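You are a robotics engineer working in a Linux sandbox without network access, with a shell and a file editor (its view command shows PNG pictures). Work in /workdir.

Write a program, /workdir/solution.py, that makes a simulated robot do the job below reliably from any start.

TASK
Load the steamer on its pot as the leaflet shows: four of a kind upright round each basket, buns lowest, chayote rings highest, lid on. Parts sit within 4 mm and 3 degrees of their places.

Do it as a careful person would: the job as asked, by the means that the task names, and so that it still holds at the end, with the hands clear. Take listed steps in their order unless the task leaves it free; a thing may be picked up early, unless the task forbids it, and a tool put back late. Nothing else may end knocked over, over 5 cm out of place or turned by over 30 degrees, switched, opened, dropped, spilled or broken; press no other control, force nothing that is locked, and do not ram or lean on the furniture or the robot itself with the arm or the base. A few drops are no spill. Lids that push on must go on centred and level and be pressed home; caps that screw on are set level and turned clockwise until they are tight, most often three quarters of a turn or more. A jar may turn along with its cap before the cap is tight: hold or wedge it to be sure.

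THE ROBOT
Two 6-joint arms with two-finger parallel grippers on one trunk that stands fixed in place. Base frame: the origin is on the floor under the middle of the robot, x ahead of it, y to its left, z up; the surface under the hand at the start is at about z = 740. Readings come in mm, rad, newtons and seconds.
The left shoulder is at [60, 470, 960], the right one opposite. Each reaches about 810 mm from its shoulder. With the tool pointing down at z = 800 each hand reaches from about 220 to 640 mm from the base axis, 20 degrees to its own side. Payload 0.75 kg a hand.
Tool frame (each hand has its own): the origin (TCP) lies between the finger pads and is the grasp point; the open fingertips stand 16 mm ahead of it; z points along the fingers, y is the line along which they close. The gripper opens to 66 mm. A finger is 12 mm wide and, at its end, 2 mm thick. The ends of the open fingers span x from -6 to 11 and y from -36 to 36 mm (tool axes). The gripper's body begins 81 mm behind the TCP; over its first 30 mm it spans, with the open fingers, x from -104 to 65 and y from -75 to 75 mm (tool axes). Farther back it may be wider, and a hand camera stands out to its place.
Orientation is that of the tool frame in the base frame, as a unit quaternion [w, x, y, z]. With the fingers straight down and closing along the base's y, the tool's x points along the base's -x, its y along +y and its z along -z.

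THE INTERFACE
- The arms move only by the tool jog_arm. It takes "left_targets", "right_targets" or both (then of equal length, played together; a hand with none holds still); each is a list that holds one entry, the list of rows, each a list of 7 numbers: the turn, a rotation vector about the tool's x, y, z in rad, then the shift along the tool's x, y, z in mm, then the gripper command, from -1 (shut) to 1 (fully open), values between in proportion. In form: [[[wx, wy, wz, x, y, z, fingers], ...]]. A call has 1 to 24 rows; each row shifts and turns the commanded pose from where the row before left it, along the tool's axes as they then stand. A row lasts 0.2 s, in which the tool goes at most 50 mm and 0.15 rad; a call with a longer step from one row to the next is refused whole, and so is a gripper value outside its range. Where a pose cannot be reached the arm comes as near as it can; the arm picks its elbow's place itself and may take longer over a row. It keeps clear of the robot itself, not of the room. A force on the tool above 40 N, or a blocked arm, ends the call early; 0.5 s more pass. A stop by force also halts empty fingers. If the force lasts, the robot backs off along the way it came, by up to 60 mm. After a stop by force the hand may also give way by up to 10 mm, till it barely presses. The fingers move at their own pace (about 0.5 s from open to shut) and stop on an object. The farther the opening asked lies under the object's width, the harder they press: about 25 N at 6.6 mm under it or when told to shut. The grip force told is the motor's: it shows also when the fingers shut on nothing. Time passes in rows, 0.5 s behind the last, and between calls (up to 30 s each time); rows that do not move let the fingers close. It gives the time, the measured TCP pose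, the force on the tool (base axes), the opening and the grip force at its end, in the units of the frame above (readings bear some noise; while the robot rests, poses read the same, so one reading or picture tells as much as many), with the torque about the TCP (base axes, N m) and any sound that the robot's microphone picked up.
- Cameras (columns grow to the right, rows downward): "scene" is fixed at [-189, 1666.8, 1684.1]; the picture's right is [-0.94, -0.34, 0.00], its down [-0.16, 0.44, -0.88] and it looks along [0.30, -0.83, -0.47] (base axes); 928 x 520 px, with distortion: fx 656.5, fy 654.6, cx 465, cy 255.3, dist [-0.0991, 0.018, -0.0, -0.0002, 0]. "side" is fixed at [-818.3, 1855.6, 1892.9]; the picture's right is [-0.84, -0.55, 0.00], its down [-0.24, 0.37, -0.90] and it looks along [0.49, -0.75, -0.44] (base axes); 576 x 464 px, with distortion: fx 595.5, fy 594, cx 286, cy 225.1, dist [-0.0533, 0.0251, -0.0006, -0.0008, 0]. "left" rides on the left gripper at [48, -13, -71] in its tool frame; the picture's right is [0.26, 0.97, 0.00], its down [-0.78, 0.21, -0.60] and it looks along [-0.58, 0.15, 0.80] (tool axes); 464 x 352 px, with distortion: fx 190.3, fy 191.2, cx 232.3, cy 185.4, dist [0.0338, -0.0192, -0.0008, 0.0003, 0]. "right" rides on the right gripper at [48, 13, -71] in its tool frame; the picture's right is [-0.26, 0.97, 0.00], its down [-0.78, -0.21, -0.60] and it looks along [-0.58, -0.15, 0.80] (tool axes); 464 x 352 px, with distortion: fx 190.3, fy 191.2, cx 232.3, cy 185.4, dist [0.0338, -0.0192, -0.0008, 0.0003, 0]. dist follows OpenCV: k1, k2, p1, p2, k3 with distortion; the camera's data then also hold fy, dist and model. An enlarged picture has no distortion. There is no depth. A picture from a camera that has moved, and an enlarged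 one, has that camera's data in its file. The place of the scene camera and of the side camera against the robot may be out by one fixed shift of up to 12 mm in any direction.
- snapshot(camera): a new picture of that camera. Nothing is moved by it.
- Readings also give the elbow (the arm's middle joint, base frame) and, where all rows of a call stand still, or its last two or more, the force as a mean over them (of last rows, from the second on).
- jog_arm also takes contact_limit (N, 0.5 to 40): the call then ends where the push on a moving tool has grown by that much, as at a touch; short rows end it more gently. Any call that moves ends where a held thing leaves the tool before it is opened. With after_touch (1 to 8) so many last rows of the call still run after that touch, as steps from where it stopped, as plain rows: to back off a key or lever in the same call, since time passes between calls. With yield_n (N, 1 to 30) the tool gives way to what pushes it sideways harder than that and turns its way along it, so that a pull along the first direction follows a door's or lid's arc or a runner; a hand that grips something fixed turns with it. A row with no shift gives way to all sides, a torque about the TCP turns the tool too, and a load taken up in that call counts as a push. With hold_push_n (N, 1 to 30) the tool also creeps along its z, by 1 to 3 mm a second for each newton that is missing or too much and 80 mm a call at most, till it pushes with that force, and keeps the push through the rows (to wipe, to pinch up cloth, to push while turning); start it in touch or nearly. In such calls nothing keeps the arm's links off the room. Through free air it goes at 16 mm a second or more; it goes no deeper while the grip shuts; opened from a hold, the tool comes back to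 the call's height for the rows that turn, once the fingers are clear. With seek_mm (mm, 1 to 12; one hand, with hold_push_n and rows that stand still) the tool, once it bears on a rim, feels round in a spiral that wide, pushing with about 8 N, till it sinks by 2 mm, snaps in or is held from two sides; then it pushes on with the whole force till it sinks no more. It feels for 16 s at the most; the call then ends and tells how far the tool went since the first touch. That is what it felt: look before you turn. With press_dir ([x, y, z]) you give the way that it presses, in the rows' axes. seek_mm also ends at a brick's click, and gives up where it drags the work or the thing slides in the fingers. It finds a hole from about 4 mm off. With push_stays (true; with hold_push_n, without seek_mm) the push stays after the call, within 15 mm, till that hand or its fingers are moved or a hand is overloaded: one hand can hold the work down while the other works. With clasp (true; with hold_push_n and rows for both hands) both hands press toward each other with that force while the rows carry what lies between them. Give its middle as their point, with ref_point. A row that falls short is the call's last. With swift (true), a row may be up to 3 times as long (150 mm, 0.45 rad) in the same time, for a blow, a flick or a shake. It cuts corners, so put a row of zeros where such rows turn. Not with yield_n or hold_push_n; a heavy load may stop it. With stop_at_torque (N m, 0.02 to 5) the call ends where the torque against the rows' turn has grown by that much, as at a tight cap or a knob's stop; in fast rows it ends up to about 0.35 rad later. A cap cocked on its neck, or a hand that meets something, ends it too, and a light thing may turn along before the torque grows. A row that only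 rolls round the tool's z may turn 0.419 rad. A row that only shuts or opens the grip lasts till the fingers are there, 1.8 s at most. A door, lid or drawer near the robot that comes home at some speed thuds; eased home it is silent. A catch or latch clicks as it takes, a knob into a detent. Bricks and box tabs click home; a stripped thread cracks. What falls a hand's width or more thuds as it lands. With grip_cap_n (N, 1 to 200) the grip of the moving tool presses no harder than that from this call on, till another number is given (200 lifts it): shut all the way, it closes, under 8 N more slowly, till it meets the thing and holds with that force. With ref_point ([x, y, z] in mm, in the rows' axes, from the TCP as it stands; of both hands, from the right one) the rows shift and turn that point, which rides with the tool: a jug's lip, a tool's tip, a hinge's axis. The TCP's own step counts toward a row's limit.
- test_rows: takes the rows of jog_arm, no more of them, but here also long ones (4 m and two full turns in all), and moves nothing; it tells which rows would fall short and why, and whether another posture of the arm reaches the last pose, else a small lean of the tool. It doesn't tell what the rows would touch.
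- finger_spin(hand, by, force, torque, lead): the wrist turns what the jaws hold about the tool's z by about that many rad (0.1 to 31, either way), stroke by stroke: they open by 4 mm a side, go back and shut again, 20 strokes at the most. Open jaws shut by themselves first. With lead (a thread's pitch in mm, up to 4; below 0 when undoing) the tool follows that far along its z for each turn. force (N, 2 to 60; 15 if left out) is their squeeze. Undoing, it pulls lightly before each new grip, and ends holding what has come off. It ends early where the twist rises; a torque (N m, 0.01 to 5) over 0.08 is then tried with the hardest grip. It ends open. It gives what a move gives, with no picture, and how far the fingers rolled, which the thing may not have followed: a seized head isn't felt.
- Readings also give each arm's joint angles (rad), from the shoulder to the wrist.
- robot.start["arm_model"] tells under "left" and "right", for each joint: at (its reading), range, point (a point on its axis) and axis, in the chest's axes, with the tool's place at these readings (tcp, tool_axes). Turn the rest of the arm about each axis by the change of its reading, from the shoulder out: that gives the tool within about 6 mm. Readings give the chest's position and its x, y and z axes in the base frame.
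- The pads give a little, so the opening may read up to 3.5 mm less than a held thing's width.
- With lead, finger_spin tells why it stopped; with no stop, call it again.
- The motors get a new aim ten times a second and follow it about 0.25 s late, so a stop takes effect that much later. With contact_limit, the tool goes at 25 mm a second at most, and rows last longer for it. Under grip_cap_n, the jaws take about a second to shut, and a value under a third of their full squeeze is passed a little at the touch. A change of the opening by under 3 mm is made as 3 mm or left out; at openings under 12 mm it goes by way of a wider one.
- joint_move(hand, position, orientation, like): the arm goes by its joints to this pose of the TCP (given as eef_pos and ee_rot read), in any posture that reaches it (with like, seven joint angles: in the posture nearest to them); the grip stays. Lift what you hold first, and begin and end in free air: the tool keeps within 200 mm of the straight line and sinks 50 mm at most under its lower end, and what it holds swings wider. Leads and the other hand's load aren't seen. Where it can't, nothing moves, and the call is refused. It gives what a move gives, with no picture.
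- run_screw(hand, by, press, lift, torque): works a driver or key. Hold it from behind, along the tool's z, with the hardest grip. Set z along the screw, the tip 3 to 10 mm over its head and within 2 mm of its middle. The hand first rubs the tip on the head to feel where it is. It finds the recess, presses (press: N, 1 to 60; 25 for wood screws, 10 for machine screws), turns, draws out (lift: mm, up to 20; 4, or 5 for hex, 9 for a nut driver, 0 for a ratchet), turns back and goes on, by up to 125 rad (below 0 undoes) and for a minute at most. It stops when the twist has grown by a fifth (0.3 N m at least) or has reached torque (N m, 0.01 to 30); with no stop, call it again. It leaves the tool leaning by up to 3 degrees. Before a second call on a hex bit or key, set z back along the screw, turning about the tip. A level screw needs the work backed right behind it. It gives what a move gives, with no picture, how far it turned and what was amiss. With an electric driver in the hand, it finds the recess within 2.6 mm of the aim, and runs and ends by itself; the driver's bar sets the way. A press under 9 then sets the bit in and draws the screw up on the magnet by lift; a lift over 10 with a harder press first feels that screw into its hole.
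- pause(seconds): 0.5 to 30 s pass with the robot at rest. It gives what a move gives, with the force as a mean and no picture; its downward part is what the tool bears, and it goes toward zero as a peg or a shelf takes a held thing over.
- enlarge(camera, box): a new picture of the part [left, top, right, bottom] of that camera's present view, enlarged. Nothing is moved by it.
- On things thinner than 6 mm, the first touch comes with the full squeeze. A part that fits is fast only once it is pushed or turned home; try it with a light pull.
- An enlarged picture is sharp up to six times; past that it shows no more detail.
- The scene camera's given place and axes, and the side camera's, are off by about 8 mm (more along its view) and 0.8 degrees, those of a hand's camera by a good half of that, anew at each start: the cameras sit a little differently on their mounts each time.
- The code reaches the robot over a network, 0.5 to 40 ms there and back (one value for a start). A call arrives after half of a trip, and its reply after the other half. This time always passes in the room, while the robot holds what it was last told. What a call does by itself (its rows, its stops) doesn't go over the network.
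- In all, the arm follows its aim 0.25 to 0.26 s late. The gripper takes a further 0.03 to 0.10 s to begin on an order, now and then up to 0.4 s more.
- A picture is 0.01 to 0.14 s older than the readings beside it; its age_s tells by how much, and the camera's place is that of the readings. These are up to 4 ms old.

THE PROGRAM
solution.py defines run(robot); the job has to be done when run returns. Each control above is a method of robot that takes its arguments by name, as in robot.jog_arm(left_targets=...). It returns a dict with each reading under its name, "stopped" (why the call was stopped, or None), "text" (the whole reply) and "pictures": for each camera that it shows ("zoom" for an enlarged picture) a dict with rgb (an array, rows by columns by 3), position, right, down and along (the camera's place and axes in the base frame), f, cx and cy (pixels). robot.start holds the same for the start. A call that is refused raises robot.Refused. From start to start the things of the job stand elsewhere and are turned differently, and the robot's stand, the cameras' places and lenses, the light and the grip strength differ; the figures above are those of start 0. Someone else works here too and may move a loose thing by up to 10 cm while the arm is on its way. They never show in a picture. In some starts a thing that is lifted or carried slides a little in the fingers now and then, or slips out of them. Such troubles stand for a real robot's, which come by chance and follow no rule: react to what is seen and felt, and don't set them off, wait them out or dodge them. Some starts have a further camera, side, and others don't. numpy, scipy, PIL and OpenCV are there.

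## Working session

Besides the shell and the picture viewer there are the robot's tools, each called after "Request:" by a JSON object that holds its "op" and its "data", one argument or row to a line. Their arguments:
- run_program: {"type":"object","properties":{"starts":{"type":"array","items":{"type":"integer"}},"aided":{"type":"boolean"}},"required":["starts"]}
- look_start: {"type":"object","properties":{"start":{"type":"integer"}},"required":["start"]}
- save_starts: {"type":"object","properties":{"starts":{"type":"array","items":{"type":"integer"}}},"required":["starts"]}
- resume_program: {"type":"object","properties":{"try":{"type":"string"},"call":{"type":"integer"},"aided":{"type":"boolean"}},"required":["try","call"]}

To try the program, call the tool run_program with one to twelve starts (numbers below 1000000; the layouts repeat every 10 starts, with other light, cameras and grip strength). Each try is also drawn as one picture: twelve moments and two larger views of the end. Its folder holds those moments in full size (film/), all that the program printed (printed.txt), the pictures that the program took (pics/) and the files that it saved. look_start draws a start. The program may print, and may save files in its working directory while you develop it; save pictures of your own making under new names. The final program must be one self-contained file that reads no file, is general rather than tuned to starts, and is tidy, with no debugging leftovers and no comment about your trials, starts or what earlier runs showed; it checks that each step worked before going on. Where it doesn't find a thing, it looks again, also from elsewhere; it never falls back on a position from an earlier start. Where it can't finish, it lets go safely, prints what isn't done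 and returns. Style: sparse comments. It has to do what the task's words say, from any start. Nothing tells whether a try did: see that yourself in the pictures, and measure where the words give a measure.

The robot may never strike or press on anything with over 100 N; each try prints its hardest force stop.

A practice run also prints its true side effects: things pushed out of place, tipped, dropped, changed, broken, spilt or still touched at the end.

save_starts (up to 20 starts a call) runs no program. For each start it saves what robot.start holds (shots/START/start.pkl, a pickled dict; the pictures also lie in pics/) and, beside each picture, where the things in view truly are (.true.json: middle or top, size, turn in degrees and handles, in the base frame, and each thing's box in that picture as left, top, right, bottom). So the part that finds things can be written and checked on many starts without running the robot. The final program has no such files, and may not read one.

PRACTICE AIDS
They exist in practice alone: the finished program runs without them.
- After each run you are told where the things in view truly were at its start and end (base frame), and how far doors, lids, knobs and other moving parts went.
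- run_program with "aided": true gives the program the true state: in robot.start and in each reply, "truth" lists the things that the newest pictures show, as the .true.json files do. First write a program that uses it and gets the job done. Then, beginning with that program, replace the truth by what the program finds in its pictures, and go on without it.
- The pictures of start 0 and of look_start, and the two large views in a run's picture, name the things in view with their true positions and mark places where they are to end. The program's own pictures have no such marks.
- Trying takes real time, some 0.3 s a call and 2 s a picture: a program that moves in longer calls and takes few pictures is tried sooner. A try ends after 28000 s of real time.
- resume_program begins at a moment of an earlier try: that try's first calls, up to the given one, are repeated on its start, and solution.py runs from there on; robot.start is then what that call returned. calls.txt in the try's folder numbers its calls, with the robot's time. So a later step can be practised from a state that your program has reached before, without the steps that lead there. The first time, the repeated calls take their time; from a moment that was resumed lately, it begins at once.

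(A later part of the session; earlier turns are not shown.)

```bash
cd /workdir && wc -l src/*.py && cat src/a_geo.py src/b_view.py
```

```text
   216 src/a_geo.py
   230 src/b_view.py
   159 src/c_a_ware.py
   219 src/c_b_food.py
    91 src/d_calib.py
   299 src/e_arm.py
   318 src/f_scene.py
   258 src/g_ware.py
   217 src/h_food.py
   120 src/i_job.py
  2127 total
"""Load a dim sum steamer: three baskets on the pot, four pieces of food in each, lid on top.

Lengths are in mm and angles in rad. All things are found with the hand cameras.
"""
import itertools
from dataclasses import dataclass, field

import cv2
import numpy as np
from scipy.ndimage import gaussian_filter1d
from scipy.optimize import least_squares, minimize
from scipy.signal import fftconvolve
from scipy.spatial.transform import Rotation

TABLE, MAT = 740.0, 750.0
POT_RIM = 810.0
POT_BAND, BASKET_BAND = (77.0, 69.0), (74.7, 69.7)
BASKET_HEIGHT, BASKET_PITCH, BASKET_DEPTH = 56.0, 48.0, 43.5
LID_PITCH, KNOB_HEIGHT = 22.0, 18.0
SLAT_PITCH, WEAVE_PITCH = 15.0, 9.87
SLOT_RADIUS = 37.0
DIP = np.radians(2.5)

SHOULDER = {'left': np.array([60.0, 470.0, 960.0]), 'right': np.array([60.0, -470.0, 960.0])}
UPPER_ARM, FOREARM, HAND = np.array([59.55, 0.0, 300.0]), 300.0, 199.75
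ELBOW_STRAIGHT = np.arctan2(UPPER_ARM[0], UPPER_ARM[2])
JOINT_LOW = np.array([-1.9, -1.2, ELBOW_STRAIGHT + 0.28, -1.6, 0.25, -2.85])
JOINT_HIGH = np.array([1.9, 1.13, 2.7, 1.6, 2.08, 2.85])
FINGERTIP, PAD = np.array([3.5, 0.0, 16.0]), np.array([3.5, 0.0, 11.0])
FINGER_OUTLINE = np.array([[11.8, 7.7, 0.5], [8.4, 0.7, 16.8], [-1.5, 0.3, 15.7], [-6.4, 1.5, 0.5]])
LINE_OF_SIGHT = np.array([-0.26, 0.0, 0.966])
UP = np.array([0.0, 0.0, 1.0])


class Trouble(Exception):
    """A step could not be done."""


class Halt(Trouble):
    """The robot ended a move early."""


# ---------------------------------------------------------------- geometry

def norm(v):
    return np.linalg.norm(v, axis=-1)


def unit(v):
    return v / norm(v)[..., None]


def wrap(angle, period=2 * np.pi):
    return (angle + period / 2) % period - period / 2


def heading(angle):
    return np.stack([np.cos(angle), np.sin(angle), np.zeros_like(angle)], -1)


def bearing(v):
    return np.arctan2(v[..., 1], v[..., 0])


def at_height(p, z):
    return np.array([p[0], p[1], z])


def apply(R, v):
    return (R @ np.asarray(v)[..., None])[..., 0]


def turn(vector):
    return Rotation.from_rotvec(vector).as_matrix()


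def turn_vector(R):
    return Rotation.from_matrix(R).as_rotvec()


def about(k, angle):
    c, s = np.cos(angle), np.sin(angle)
    R = np.zeros(np.shape(angle) + (3, 3))
    i, j = (k + 1) % 3, (k + 2) % 3
    R[..., k, k], R[..., i, i], R[..., j, j], R[..., j, i], R[..., i, j] = 1, c, c, s, -s
    return R


def tool_axes(yaw, lean=0.0):
    """Fingers down, then leant so that they point toward the heading yaw."""
    return about(2, yaw) @ about(1, np.pi - lean)


def tilt_of(axis):
    return np.arccos(np.clip(axis[2], -1, 1))


def grid(*axes):
    return [a.ravel() for a in np.meshgrid(*axes, indexing='ij')]


def degrees(start, stop, step):
    return np.radians(np.arange(start, stop + step / 2, step))


def chain(q):
    """TCP, tool axes, elbow and wrist, measured from the shoulder."""
    upper = about(2, q[..., 0]) @ about(1, q[..., 1])
    fore = upper @ about(1, q[..., 2])
    R = fore @ about(2, q[..., 3]) @ about(1, q[..., 4]) @ about(2, q[..., 5])
    elbow = upper @ UPPER_ARM
    wrist = elbow + FOREARM * fore[..., 2]
    return wrist + HAND * R[..., 2], R, elbow, wrist


def solve_chain(p, R):
    """Joint angles for a TCP measured from the shoulder; out of reach, the elbow comes out straight."""
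    w = p - HAND * R[..., 2]
    upper = norm(UPPER_ARM)
    bend = np.arccos(np.clip((norm(w) ** 2 - upper ** 2 - FOREARM ** 2) / (2 * upper * FOREARM), -1, 1))
    pan, elbow = bearing(w), bend + ELBOW_STRAIGHT
    lift = (np.arctan2(norm(w[..., :2]), w[..., 2]) - ELBOW_STRAIGHT
            - np.arctan2(FOREARM * np.sin(bend), upper + FOREARM * np.cos(bend)))
    M = np.swapaxes(about(2, pan) @ about(1, lift + elbow), -1, -2) @ R
    return np.stack([pan, lift, elbow, np.arctan2(M[..., 1, 2], M[..., 0, 2]),
                     np.arccos(np.clip(M[..., 2, 2], -1, 1)), np.arctan2(M[..., 2, 1], -M[..., 2, 0])], -1)


def gravity_torques(q):
    _, R, elbow, wrist = chain(q)
    pitch = heading(q[..., 0] + np.pi / 2)
    fore = (wrist - elbow) / FOREARM
    hand = wrist + R @ np.array([-8.0, 0.0, 90.0])
    levers = [(0.8 * elbow / 2 + 0.7 * (elbow + wrist) / 2 + 0.8 * hand, pitch),
              (0.7 * (wrist - elbow) / 2 + 0.8 * (hand - elbow), pitch),
              (0.8 * (hand - wrist), fore),
              (0.8 * (hand - wrist), unit(np.cross(fore, R[..., 2]) + 1e-9))]
    torques = np.zeros(q.shape)
    for j, (lever, axis) in enumerate(levers, 1):
        torques[..., j] = (np.cross(lever, -UP) * axis).sum(-1) * 0.00981
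    return torques


def joint_margin(q):
    return np.minimum(q - JOINT_LOW, JOINT_HIGH - q).min(-1)


def gripper_points(width):
    """Points on the fingers and on the gripper's body, in tool axes."""
    s = np.arange(0.0, 67.0, 3.0)
    inner, outer = width / 2 + 0 * s, width / 2 + 2 + np.minimum(0.47 * s, 29)
    front, back = 9.3 + 0.316 * s, -0.3 - 0.42 * s
    fingers = [np.c_[x, side * y, 16 - s] for side in (-1, 1)
               for x, y in ((front, inner), (front, outer), (back, inner), (back, outer), ((front + back) / 2, outer))]
    boxes = [((-22, 22), np.linspace(-76, 76, 7), (-62, -81, -105)),
             ((40, 66), (-24, 0, 24), (-60, -85)),
             ((-125, -100, -60), (-36, 0, 36), (-81, -110, -140)),
             ((-35, 35), (-35, 35), (-120, -160, -200, -230))]
    return np.concatenate(fingers), np.concatenate([np.stack(grid(*box), -1) for box in boxes]).astype(float)


def read_pose(reply, side):
    w, x, y, z = reply[side + '_ee_rot']
    return np.array(reply[side + '_eef_pos'], float), Rotation.from_quat([x, y, z, w]).as_matrix()


def picture_axes(picture):
    return Rotation.from_matrix(np.stack([picture['right'], picture['down'], picture['along']], 1)).as_matrix()


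class ArmModel:
    """Where the hand and its camera truly are, given the joint readings."""

    # base shift, base tilt, joint offsets, give of joints 1 to 4 per N m, camera shift, camera turn
    SPREAD = np.r_[8, 8, 20, 0.006, 0.006, [0.015] * 3, [0.05] * 3, 0.0015, 0.0015, 0.004, 0.004, [4] * 3, [0.006] * 3]

    def __init__(self, side, start):
        p, R = read_pose(start, side)
        picture = start['pictures'][side]
        self.shoulder = SHOULDER[side]
        self.mount_at, self.mount_axes = R.T @ (picture['position'] - p), R.T @ picture_axes(picture)
        self.lens = np.array([picture['f'], picture['cx'], picture['cy']])
        self.white = np.ones(3, np.float32)
        self.set(np.zeros(len(self.SPREAD)))

    def set(self, errors):
        self.errors = errors
        e = errors * self.SPREAD
        self.base, self.base_axes = self.shoulder + e[:3], turn([e[3], e[4], 0])
        self.offsets, self.give = e[5:11], np.r_[0, e[11:15], 0]
        self.camera_at, self.camera_axes = self.mount_at + e[15:18], turn(e[18:21]) @ self.mount_axes

    def swing(self, pivot, angle):
        """Turns the whole arm about a vertical line."""
        change = np.zeros(len(self.SPREAD))
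        change[:3], change[5] = (about(2, angle) - np.eye(3)) @ (self.base - pivot), angle
        self.set(self.errors + change / self.SPREAD)

    def pose(self, q, torques=None):
        p, R = chain(q + self.offsets + self.give * (gravity_torques(q) if torques is None else torques))[:2]
        return self.base + p @ self.base_axes.T, self.base_axes @ R

    def camera(self, q, torques=None):
        p, R = self.pose(q, torques)
        return p + R @ self.camera_at, R @ self.camera_axes

    def joints(self, p, R):
        q = solve_chain((p - self.base) @ self.base_axes, self.base_axes.T @ R)
        straight = q[..., 2] <= ELBOW_STRAIGHT
        q = q - self.offsets - self.give * gravity_torques(q - self.offsets)
        q[..., 2] = np.where(straight, 0.0, q[..., 2])
        return q

    def joints_of_picture(self, picture):
        R = picture_axes(picture) @ self.mount_axes.T
        return solve_chain(np.asarray(picture['position']) - R @ self.mount_at - self.shoulder, R)


# ---------------------------------------------------------------- pictures

def sample(image, pixels):
    shape = pixels.shape[:-1]
    u = np.nan_to_num(pixels).clip(-9e3, 9e3).astype(np.float32).reshape(shape[0], -1, 2)
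    values = cv2.remap(image, u[..., 0], u[..., 1], cv2.INTER_LINEAR, borderMode=cv2.BORDER_CONSTANT)
    return values.reshape(shape + image.shape[2:])


def blur(image, sigma):
    return cv2.GaussianBlur(image.astype(np.float32), (0, 0), sigma)


def blur_within(image, mask, sigma):
    return blur(image * mask, sigma) / (blur(mask, sigma) + 1e-6)


def disc(inner, outer, step):
    radius = np.hypot(*np.mgrid[-outer:outer + step / 2:step, -outer:outer + step / 2:step])
    kernel = (radius >= inner) & (radius <= outer)
    return kernel.astype(np.float32) / kernel.sum()


def square(half, step):
    return np.stack(np.meshgrid(*[np.arange(-half, half + step / 2, step)] * 2, indexing='ij'), -1)


def circle(centre, radius, count=120, axis=UP):
    across = unit(np.cross([0.0, 1.0, 0.0], axis))
    angle = np.linspace(0, 2 * np.pi, count, endpoint=False)[:, None]
    return centre + radius * (np.cos(angle) * across + np.sin(angle) * np.cross(axis, across))


class View:
    """An undistorted picture of a hand camera, placed by the arm's model."""

    def __init__(self, model, picture, width):
        self.model, self.width = model, width
        self.q = model.joints_of_picture(picture)
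        self.focal = np.array([picture['f'], picture.get('fy', picture['f'])])
        self.middle = np.array([picture['cx'], picture['cy']])
        self.zoom = picture['f'] / model.lens[0]
        K = np.array([[self.focal[0], 0, self.middle[0]], [0, self.focal[1], self.middle[1]], [0, 0, 1]])
        self.size = picture['rgb'].shape[1::-1]
        maps = cv2.initUndistortRectifyMap(K, np.array(picture.get('dist', np.zeros(5))), None, K, self.size, cv2.CV_32FC1)
        self.rgb = cv2.remap(picture['rgb'], *maps, cv2.INTER_CUBIC, borderMode=cv2.BORDER_REPLICATE) * model.white
        self.inside = (maps[0] > 1) & (maps[0] < self.size[0] - 2) & (maps[1] > 1) & (maps[1] < self.size[1] - 2)
        red, green, blue = cv2.split(np.log(blur(self.rgb, 0.7) + 4))
        self.redness, self.yellowness, self.light = red - green, green - blue, np.log(self.rgb.max(2) + 10)
        self.place()

    def place(self, margin=2.0):
        self.at, self.axes = self.model.camera(self.q)
        self.tcp, self.tool = self.model.pose(self.q)
        self.free = self.inside.astype(np.float32)
        s = np.array([-margin, 20, 40, 55, 72])
        for side in (-1, 1):
            points = [np.c_[x, side * y, 16 - s] for x in (9.3 + 0.316 * s + margin, -0.3 - 0.42 * s - margin)
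                      for y in (self.width / 2 - margin + 0 * s, self.width / 2 + 2 + margin + np.minimum(0.47 * s, 29))]
            self.hide(self.tcp + np.concatenate(points) @ self.tool.T)

    def hide(self, points):
        """Takes the hull of some points out of the usable part of the picture."""
        cv2.fillConvexPoly(self.free, cv2.convexHull(self.project(points).clip(-3e3, 3e3).round().astype(np.int32)), 0)

    def project(self, points):
        local = (points - self.at) @ self.axes
        return local[..., :2] / np.maximum(local[..., 2:], 1.0) * self.focal + self.middle

    def local_rays(self, pixels):
        flat = (np.asarray(pixels) - self.middle) / self.focal
        return np.concatenate([flat, np.ones_like(flat[..., :1])], -1)

    def rays(self, pixels):
        return self.local_rays(pixels) @ self.axes.T

    def on_plane(self, pixels, z):
        rays = self.rays(pixels)
        return self.at + rays * ((z - self.at[2]) / np.minimum(rays[..., 2], -1e-3))[..., None]

    def sees(self, points):
        return sample(self.free, self.project(points)) > 0.99

    def steepness(self, point):
        return unit(self.at - point)[..., 2]

    def plan_view(self, centre, half, step):
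        """The level square round a point: its points, their pixels and where they are in sight."""
        points = centre + square(half, step) @ np.eye(2, 3)
        pixels = self.project(points)
        return points, pixels, (sample(self.free, pixels) > 0.99) & (self.steepness(points) > 0.42)

    def bamboo(self):
        return (self.redness > 0) & (self.redness < 0.4) & (self.yellowness > 0.13 + 0.8 * self.redness)

    def wood(self):
        return (self.redness > 0.07) & (self.yellowness > 0.06) & ~self.bamboo()

    def balance_white(self):
        """Takes the camera's colour cast from the fingers, which are grey."""
        self.place(-1.5)
        colours = self.rgb[self.inside & (self.free == 0) & (self.light > 3.5) & (self.light < 4.8)] + 4
        self.model.white = np.median(colours[:, 1:2] / colours, 0).astype(np.float32)


# ---------------------------------------------------------------- rims

@dataclass
class Sighting:
    """Rays from a camera to a circle, or to a point if the radius is zero."""
    view: View
    centre: np.ndarray
    axis: np.ndarray
    radius: float
    rays: np.ndarray
    weights: np.ndarray
    share: float


def rim_edges(view, centre, axis, band, reach):
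    """Rays to the middle of a rim's top face, sought within reach pixels of where it should be."""
    points = [circle(centre, radius, axis=axis) for radius in band]
    outer, inner = (view.project(p) for p in points)
    along = np.roll(outer, -1, 0) - np.roll(outer, 1, 0)
    normals = unit(along[:, ::-1] * [1, -1] + 1e-9)
    normals *= np.sign(((outer - inner) * normals).sum(1))[:, None] * view.zoom
    seen = view.sees(points[0]) & view.sees(points[1])
    if seen.sum() < 12:
        return None
    outer, inner, normals, points = outer[seen], inner[seen], normals[seen], [p[seen] for p in points]
    steps = np.arange(-reach - 2, reach + 2.01, 0.25)
    slopes = [4 * gaussian_filter1d(sample(view.rgb, edge[:, None] + steps[:, None] * normals[:, None]), 2.5, axis=1, order=1)
              for edge in (outer, inner)]
    strengths = [norm(slope) / 1.7 for slope in slopes]
    # A lit inner wall can be as bright as the rim; the outer edge then counts alone where it is an outline.
    alone = 0.15 * (band == BASKET_BAND) * (((points[0] - centre) * (view.at - points[0])).sum(1) < 0)
    if band == BASKET_BAND:
        strengths[1] = np.maximum(slopes[1][..., :2].mean(2), 0)
    both = strengths[0] * np.maximum(strengths[1], alone[:, None] * strengths[0]) * (np.abs(steps) <= reach)
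    near = np.abs(np.arange(len(steps)) - both.argmax(1)[:, None]) <= 6
    rows, shifts, heights = np.arange(len(outer)), [], []
    for strength in strengths:
        k = np.where(near, strength, -1).argmax(1).clip(1, len(steps) - 2)
        a, b, c = strength[rows, k - 1], strength[rows, k], strength[rows, k + 1]
        shifts.append(steps[k] + 0.125 * np.clip((a - c) / (a - 2 * b + c - 1e-9), -4, 4))
        heights.append(b)
    bleed = np.average(shifts[0] - shifts[1], weights=np.min(heights, 0).clip(0.01, 6) ** 2) / 2
    shift = np.where(heights[1] < np.minimum(alone * heights[0], 3), shifts[0] - bleed, np.mean(shifts, 0))
    heights[1] = np.maximum(heights[1], alone * heights[0])
    middle = view.project((points[0] + points[1]) / 2) + shift[:, None] * normals
    per_mm = ((outer - inner) * normals).sum(1) / (band[0] - band[1]) / view.zoom ** 2
    contrast = np.sqrt(heights[0] * heights[1])
    good = (contrast > 2.5) & (np.min(heights, 0) > 0.8)
    return view.local_rays(middle[good]), (np.minimum(per_mm, 2.0) * np.minimum(contrast / 8, 1))[good], seen.sum()


def rim_misses(at, rays, centre, axis, radius):
    reach = (centre - at) @ axis / (rays @ axis)
    return norm(at + rays * reach[:, None] - centre) - radius


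def tilted(x):
    return np.array([x[0], x[1], np.sqrt(1 - min(x[0] ** 2 + x[1] ** 2, 0.9))])


def fit_rim(views, centre, band, loose=(10, 10, 10, 0.05, 0.05), reaches=(7, 4, 2, 1.5), axis=UP):
    """Middle and axis of a rim near a guess, with what each view shows of it."""
    guess = np.r_[centre, axis[:2]]
    x = guess.copy()
    for reach in reaches:
        found = [(view, rim_edges(view, x[:3], tilted(x[3:]), band, reach)) for view in views]
        found = [(view, *edges) for view, edges in found if edges and len(edges[0]) > 10]
        if not found:
            return None

        def misses(x):
            return [rim_misses(view.at, rays @ view.axes.T, x[:3], tilted(x[3:]), np.mean(band)) * weights
                    for view, rays, weights, _ in found]

        x = least_squares(lambda x: np.concatenate(misses(x) + [0.5 * (x - guess) / loose]), x, loss='cauchy',
                          f_scale=max(reach / 4, 0.5), x_scale=[1, 1, 1, 0.02, 0.02], max_nfev=15).x
    sightings = []
    for (view, rays, weights, tried), miss in zip(found, misses(x)):
        good = np.abs(miss) < 0.6
        sightings.append(Sighting(view, x[:3], tilted(x[3:]), np.mean(band), rays[good], weights[good], good.sum() / tried))
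    return x[:3], tilted(x[3:]), sightings


def peaks(score, floor, apart):
    score = score.copy()
    for _ in range(10):
        i, j = np.unravel_index(score.argmax(), score.shape)
        if score[i, j] < floor:
            return
        yield i, j
        score[max(i - apart, 0):i + apart, max(j - apart, 0):j + apart] = -np.inf


def find_rims(view, band, centre, half, unsure):
    """Rims of one kind in a level square; unsure is the camera's possible error of aim."""
    step = 2.0
    points, pixels, seen = view.plan_view(centre, half, step)
    radius = np.hypot(*np.mgrid[-50:51, -50:51]) * step

    def mean_under(image, kernel, least):
        cover = fftconvolve(seen.astype(np.float32), kernel / kernel.sum(), 'same')
        return fftconvolve(image * seen, kernel / kernel.sum(), 'same') / np.maximum(cover, least)

    sizes = np.arange(-1, 1.01, 0.25) * unsure * 100 if unsure > 0.01 else [0.0]
    if band == BASKET_BAND:
        green = np.log(sample(view.rgb[..., 1], pixels) + 20)
        ridge = np.clip(blur(green, 0.8) - blur(green, 3), -0.04, 0.08) / 0.08 * sample(blur(view.bamboo(), 1), pixels)
        scores = [mean_under(ridge, 1.0 * (np.abs(radius - 72 - size) < 2.2), 0.7) for size in sizes]
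    else:
        grey = sample(np.clip((0.28 - np.abs(view.redness + view.yellowness)) / 0.12, 0, 1), pixels)
        scores = [mean_under(grey, 1.0 * (np.abs(radius - 70 - size) < 6), 0.7)
                  - 1.5 * mean_under(grey, 1.0 * (np.abs(radius - 86 - size) < 6), 0.3) for size in sizes]
    found = []
    for i, j in peaks(np.max(scores, 0), 0.2, 25):
        scale = 1 + sizes[np.argmax([score[i, j] for score in scores])] / 74
        loose = np.array([10, 10, 5, 0.03, 0.03]) + unsure * np.array([100, 100, 200, 1, 1])
        fit = fit_rim([view], view.at + (points[i, j] - view.at) / scale, band, loose, (6, 4, 3, 2, 1.5))
        if fit and fit[2][0].share > 0.65 and len(fit[2][0].rays) > 45:
            sighting = fit[2][0]
            sighting.centre = view.on_plane(view.project(fit[0]), centre[2])
            if all(norm(sighting.centre - other.centre) > 100 for other in found):
                found.append(sighting)
    return found
```

```bash
cd /workdir && cat src/h_food.py
```

```text
# ---------------------------------------------------------------- serving the food

LEANS, ASLANT = degrees(-45, 60, 5), 0.22
HAND_AXES = tool_axes(*np.meshgrid(degrees(0, 355, 5), LEANS, indexing='ij'))
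DROPS = np.array([2.5, 6.0, 10.0, 15.0])


def opening_for(piece):
    return FOODS[piece.kind].width + (7.5 if piece.tilt < ASLANT else 15)


def pads_on(piece):
    """Where the middle of the finger pads is to be."""
    grip, axis = FOODS[piece.kind].grip, piece.axes[:, 2]
    return piece.at + min(grip, grip * max(axis[2], 0)) * axis + 2 * (piece.tilt > ASLANT) * UP


@dataclass
class Options:
    """Poses of a hand and their ratings, with the hand's lean along the last axis of these."""
    rating: np.ndarray
    p: np.ndarray
    R: np.ndarray

    def best_by_lean(self):
        count = len(LEANS)
        best = self.rating.reshape(-1, count).argmax(0), np.arange(count)
        return Options(self.rating.reshape(-1, count)[best], self.p.reshape(-1, count, 3)[best], self.R.reshape(-1, count, 3, 3)[best])


class Server(Stacker):
    """Either hand serves; food that it cannot reach is handed on by way of the table."""

    def slots(self, kind):
        pot, top = self.stack[0], self.stack[-1]
        middle = at_height((pot.at + top.at) / 2, top.at[2] - BASKET_DEPTH + FOODS[kind].foot)
        return middle + SLOT_RADIUS * heading(pot.yaw + degrees(45, 315, 90))

    def misfit(self, piece, kind):
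        return norm(self.slots(kind) - piece.at).min() + 100 * (piece.kind != kind or piece.tilt > ASLANT)

    def basket_posts(self, pieces, but):
        top = self.stack[-1].at
        return [Post(top, *BASKET_BAND, top[2] - BASKET_DEPTH)] + [posts_of(piece)[0] for piece in pieces if piece is not but]

    def ways_to_take(self, arm, piece):
        p, axis = pads_on(piece) - HAND_AXES @ PAD, piece.axes[:, 2]
        posts = self.basket_posts(self.served, piece) if piece in self.served else self.posts(piece)
        ground = piece.at[2] - FOODS[piece.kind].extent(-axis[2:])[0]
        skew = np.abs(np.sin(2 * np.arcsin(HAND_AXES[..., 1] @ axis)))
        rating = ease(arm, p, HAND_AXES, opening_for(piece), posts, [], 50, ground) - (4 if piece.kind == 'bun' else 9) * skew
        return Options(self.vary(rating), p, HAND_AXES)

    def ways_to_set(self, arm, piece, posts):
        """For each lean, the best pose that lets go of a piece a little over where it is to stand."""
        p = pads_on(piece) + DROPS[:, None, None, None] * UP - HAND_AXES @ PAD
        R = np.broadcast_to(HAND_AXES, p.shape + (3,))
        rating = ease(arm, p, R, opening_for(piece), posts, [], 50) - 0.4 * (DROPS - DROPS[0])[:, None, None]
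        return Options(rating, p, R).best_by_lean()

    def slot_ratings(self, kind):
        """How well each arm can fill each slot when the other three are full."""
        pieces = [Thing(kind, slot, np.eye(3)) for slot in self.slots(kind)]
        return np.array([[self.ways_to_set(arm, piece, self.basket_posts(pieces, piece)).rating.max() for piece in pieces]
                         for arm in self.arms])

    def relay_spot(self, piece):
        """Where a piece can stand on bare table that both hands reach."""
        points = self.bare
        cost = np.max([apart(points, arm.shoulder) for arm in self.arms], 0) + 1e3 * ((points[:, 0] < 225) | (self.room < 28))
        cost += 6 * (55 - self.room).clip(0) + 4 * (160 - apart(points, self.stack[0].at)).clip(0)
        for thing in self.loose:
            if thing is not piece:
                cost += 12 * ((75 if thing.kind in FOODS else 135) - apart(points, thing.at)).clip(0)
        if cost.min() > 1200:
            raise Trouble('there is no room to put food down')
        return points[cost.argmin()] + FOODS[piece.kind].foot * UP

    def examine_food(self, piece):
        """Measures a loose piece from the side, and from another side too if it lies askew."""
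        arm, eyes, views = self.nearer_arm(piece.at + [0, 50, 0]), [], []
        for _ in range(3):
            self.aim_at(arm, piece.at, 160, 0.9, eyes)
            view = arm.look_closely(surroundings(piece))
            eyes.append(view.at)
            seen = food_in(views + [view], piece, 18, np.diag([0.02, 0.02, 0.15]), 10)
            self.log('examine', arm.side, piece, seen)
            if not seen:
                views.clear()
                self.seek(piece, lambda: self.notice_food(arm.look(), piece.at, 160))
                continue
            piece.at, piece.axes, kind = seen.at, seen.axes, kind_of(view, seen)
            if kind != piece.kind:
                piece.kind = kind
                raise Trouble(f'a {kind} was taken for something else')
            if piece.tilt < 0.15 or views:
                piece.axes = piece.axes if piece.tilt > ASLANT else np.eye(3)
                return self.notice_food(arm.look(), piece.at, 120, piece)
            views.append(view)
        if not views:
            self.lose(piece, 'is not where it was')

    def look_past(self, arm):
        """A view past the held piece, whose place between the fingers is measured on the way."""
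        piece, R, view = arm.holding(), arm.pose()[1], arm.look()
        seen = food_in([view], piece, 8, R.T * [[0.05], [3.0], [1.5]], 300, 0.45)
        self.log('hand', piece, seen, None if not seen else (seen.at - piece.at) @ R)
        if seen and norm(seen.at - piece.at) < 10:
            piece.at = seen.at
            arm.hold(piece)
        view.hide(piece.hull())
        return view

    def set_aside(self, piece):
        """Stands a piece on the table between the hands, as nearly upright as it can be turned."""
        food, spot = FOODS[piece.kind], self.relay_spot(piece)
        topples, plans = 0.8 if piece.kind == 'bun' else 0.52, []
        for arm in self.arms:
            taking, setting = self.ways_to_take(arm, piece), self.ways_to_set(arm, Thing(piece.kind, spot, np.eye(3)), self.posts(piece))
            slant = np.arccos((piece.axes[:, 2] @ taking.R @ setting.R[:, 2].T).clip(-1, 1))
            rating = (joint_rating(taking.rating[..., None], setting.rating) - 12 * slant - 25 * ramp(slant, topples - 0.3, topples + 0.05)
                      - 200 * (np.minimum(taking.rating[..., None] + 2, setting.rating + 4) < 0))
            best = np.unravel_index(rating.argmax(), rating.shape)
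            plans.append((rating[best], arm, taking.p[best[:2]], taking.R[best[:2]], setting.R[best[2]], slant[best],
                          (setting.p[best[2]] + setting.R[best[2]] @ PAD - spot)[2] - food.grip))
        rating, arm, p, R, turned, slant, drop = max(plans, key=lambda plan: plan[0])
        self.log('aside', arm.side, piece, spot, rating, np.degrees([np.arcsin(-R[2, 0]), np.arcsin(-turned[2, 0]), slant]), drop)
        if rating < -100:
            raise Trouble(f'no grip was found for a {piece.kind}')
        opening = opening_for(piece)
        self.take(arm, piece, p, R, opening, 50)
        arm.rise(60)
        goal = at_height(spot, TABLE + max(food.extent(-np.cos([slant]))[0] + DROPS[0], food.foot + drop))
        self.move(arm, goal + 50 * UP - turned @ arm.grip.point, turned, 0.8)
        self.notice_food(self.look_past(arm), spot, 70)
        if any(apart(thing.at, spot) < 48 for thing in self.loose):
            raise Trouble('the place for putting food down is taken')
        arm.lower(goal - turned @ arm.grip.point, turned, arm.grip.point, 3, 1.5, 2)
        self.leave(arm, opening, 50, self.loose)
        piece.at, piece.axes = at_height(piece.at, spot[2]), np.eye(3)

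    def set_in_slot(self, arm, index, p, R):
        """Lowers the held piece to its slot, correcting the pose p, R by sight, and measures it there."""
        piece = arm.held
        lift = (p + R @ PAD - self.slots(piece.kind)[index])[2] - FOODS[piece.kind].grip
        self.move(arm, p + 50 * UP, R, 0.8)
        before = self.stack[-1].at
        if not self.track_stack(self.look_past(arm)):
            self.unsure = True
            raise Trouble('the steamer is not where it was')
        self.log('rim', self.stack[-1].at - before)
        slot = self.slots(piece.kind)[index]
        miss = arm.lower(slot + lift * UP - R @ arm.grip.point, R, arm.grip.point, 0.8, 1.5, 1.5)
        self.log('slot', arm.side, index, miss, arm.holding().at - slot)
        if norm(miss) > 5:
            raise Trouble(f'a {piece.kind} did not get down into the basket')
        self.leave(arm, opening_for(piece), 50, self.served)
        piece.at, piece.axes = at_height(piece.at, slot[2]), np.eye(3)
        view = arm.look()
        self.track_stack(view)
        self.unsure = not self.measure_served(view, piece)
        self.log('left', piece, self.unsure, piece.at - self.slots(piece.kind)[index])

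    def measure_served(self, view, piece):
        """Measures a piece in the top basket; tells whether it was seen."""
        level = self.stack[-1].at[2] - BASKET_DEPTH + FOODS[piece.kind].foot
        seen = food_in([view], Thing(piece.kind, at_height(piece.at, level), np.eye(3)), 12, np.diag([0.02, 0.02, 2.0]), 60, 0.55)
        if seen:
            piece.at, piece.axes = seen.at, seen.axes if seen.tilt > 1.5 * ASLANT else np.eye(3)
        return seen is not None

    def check_basket(self):
        """Looks into the top basket and notes what lies there."""
        top = self.stack[-1]
        arm = self.nearer_arm(top.at)
        self.aim_at(arm, top.at - 20 * UP, 200, 1.45)
        view = arm.look_closely(circle(top.at, 90))
        if not self.track_stack(view):
            self.find_stack()
            raise Trouble('the steamer has been moved')
        found = []
        for piece in self.served + spot_food(view, top.at - 25 * UP, 100):
            if (all(apart(piece.at, other.at) > 24 for other in found) and apart(piece.at, top.at) < 62
                    and self.measure_served(view, piece) and all(apart(piece.at, other.at) > 24 for other in found)):
                piece.kind = piece.kind if piece in self.served else kind_of(view, piece)
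                found.append(piece)
        self.log('check', [self.misfit(piece, piece.kind) for piece in found], *found)
        if len(found) < len(self.served) and not self.setbacks:
            raise Trouble('not all the food was seen in the basket')
        self.served[:], self.unsure = found, False

    def serve(self, kind, piece):
        """Takes a piece to a slot if one hand can do that well, and else to the table between the hands."""
        slots, ratings = self.slots(kind), self.slot_ratings(kind)
        free = [i for i in range(4) if all(apart(other.at, slots[i]) > 33 for other in self.served if other is not piece)]
        if piece.kind != kind or piece.tilt > ASLANT or not free:
            return self.set_aside(piece)
        index = min(free, key=lambda i: ratings[:, i].max() - 100 * (apart(piece.at, slots[i]) < 15))
        direct = piece in self.served or apart(piece.at, self.relay_spot(piece)) < 25
        plans = []
        for arm, able in zip(self.arms, ratings[:, index]):
            if direct or able > ratings[:, index].max() - 1:
                taking = self.ways_to_take(arm, piece).best_by_lean()
                setting = self.ways_to_set(arm, Thing(kind, slots[index], np.eye(3)), self.basket_posts(self.served, piece))
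                rating = joint_rating(taking.rating, setting.rating)
                i = rating.argmax()
                if min(taking.rating[i], setting.rating[i]) > (-5 if direct else min(able - 1.5, 2)):
                    plans.append((rating[i], arm, (taking.p[i], taking.R[i]), (setting.p[i], setting.R[i])))
        if not plans:
            return self.set_aside(piece)
        rating, arm, taking, setting = max(plans, key=lambda plan: plan[0])
        self.log('direct', arm.side, piece, index, [rating, piece in self.served, np.arcsin(-setting[1][2, 0])])
        self.take(arm, piece, *taking, opening_for(piece), 50)
        arm.rise(60)
        self.set_in_slot(arm, index, *setting)
```

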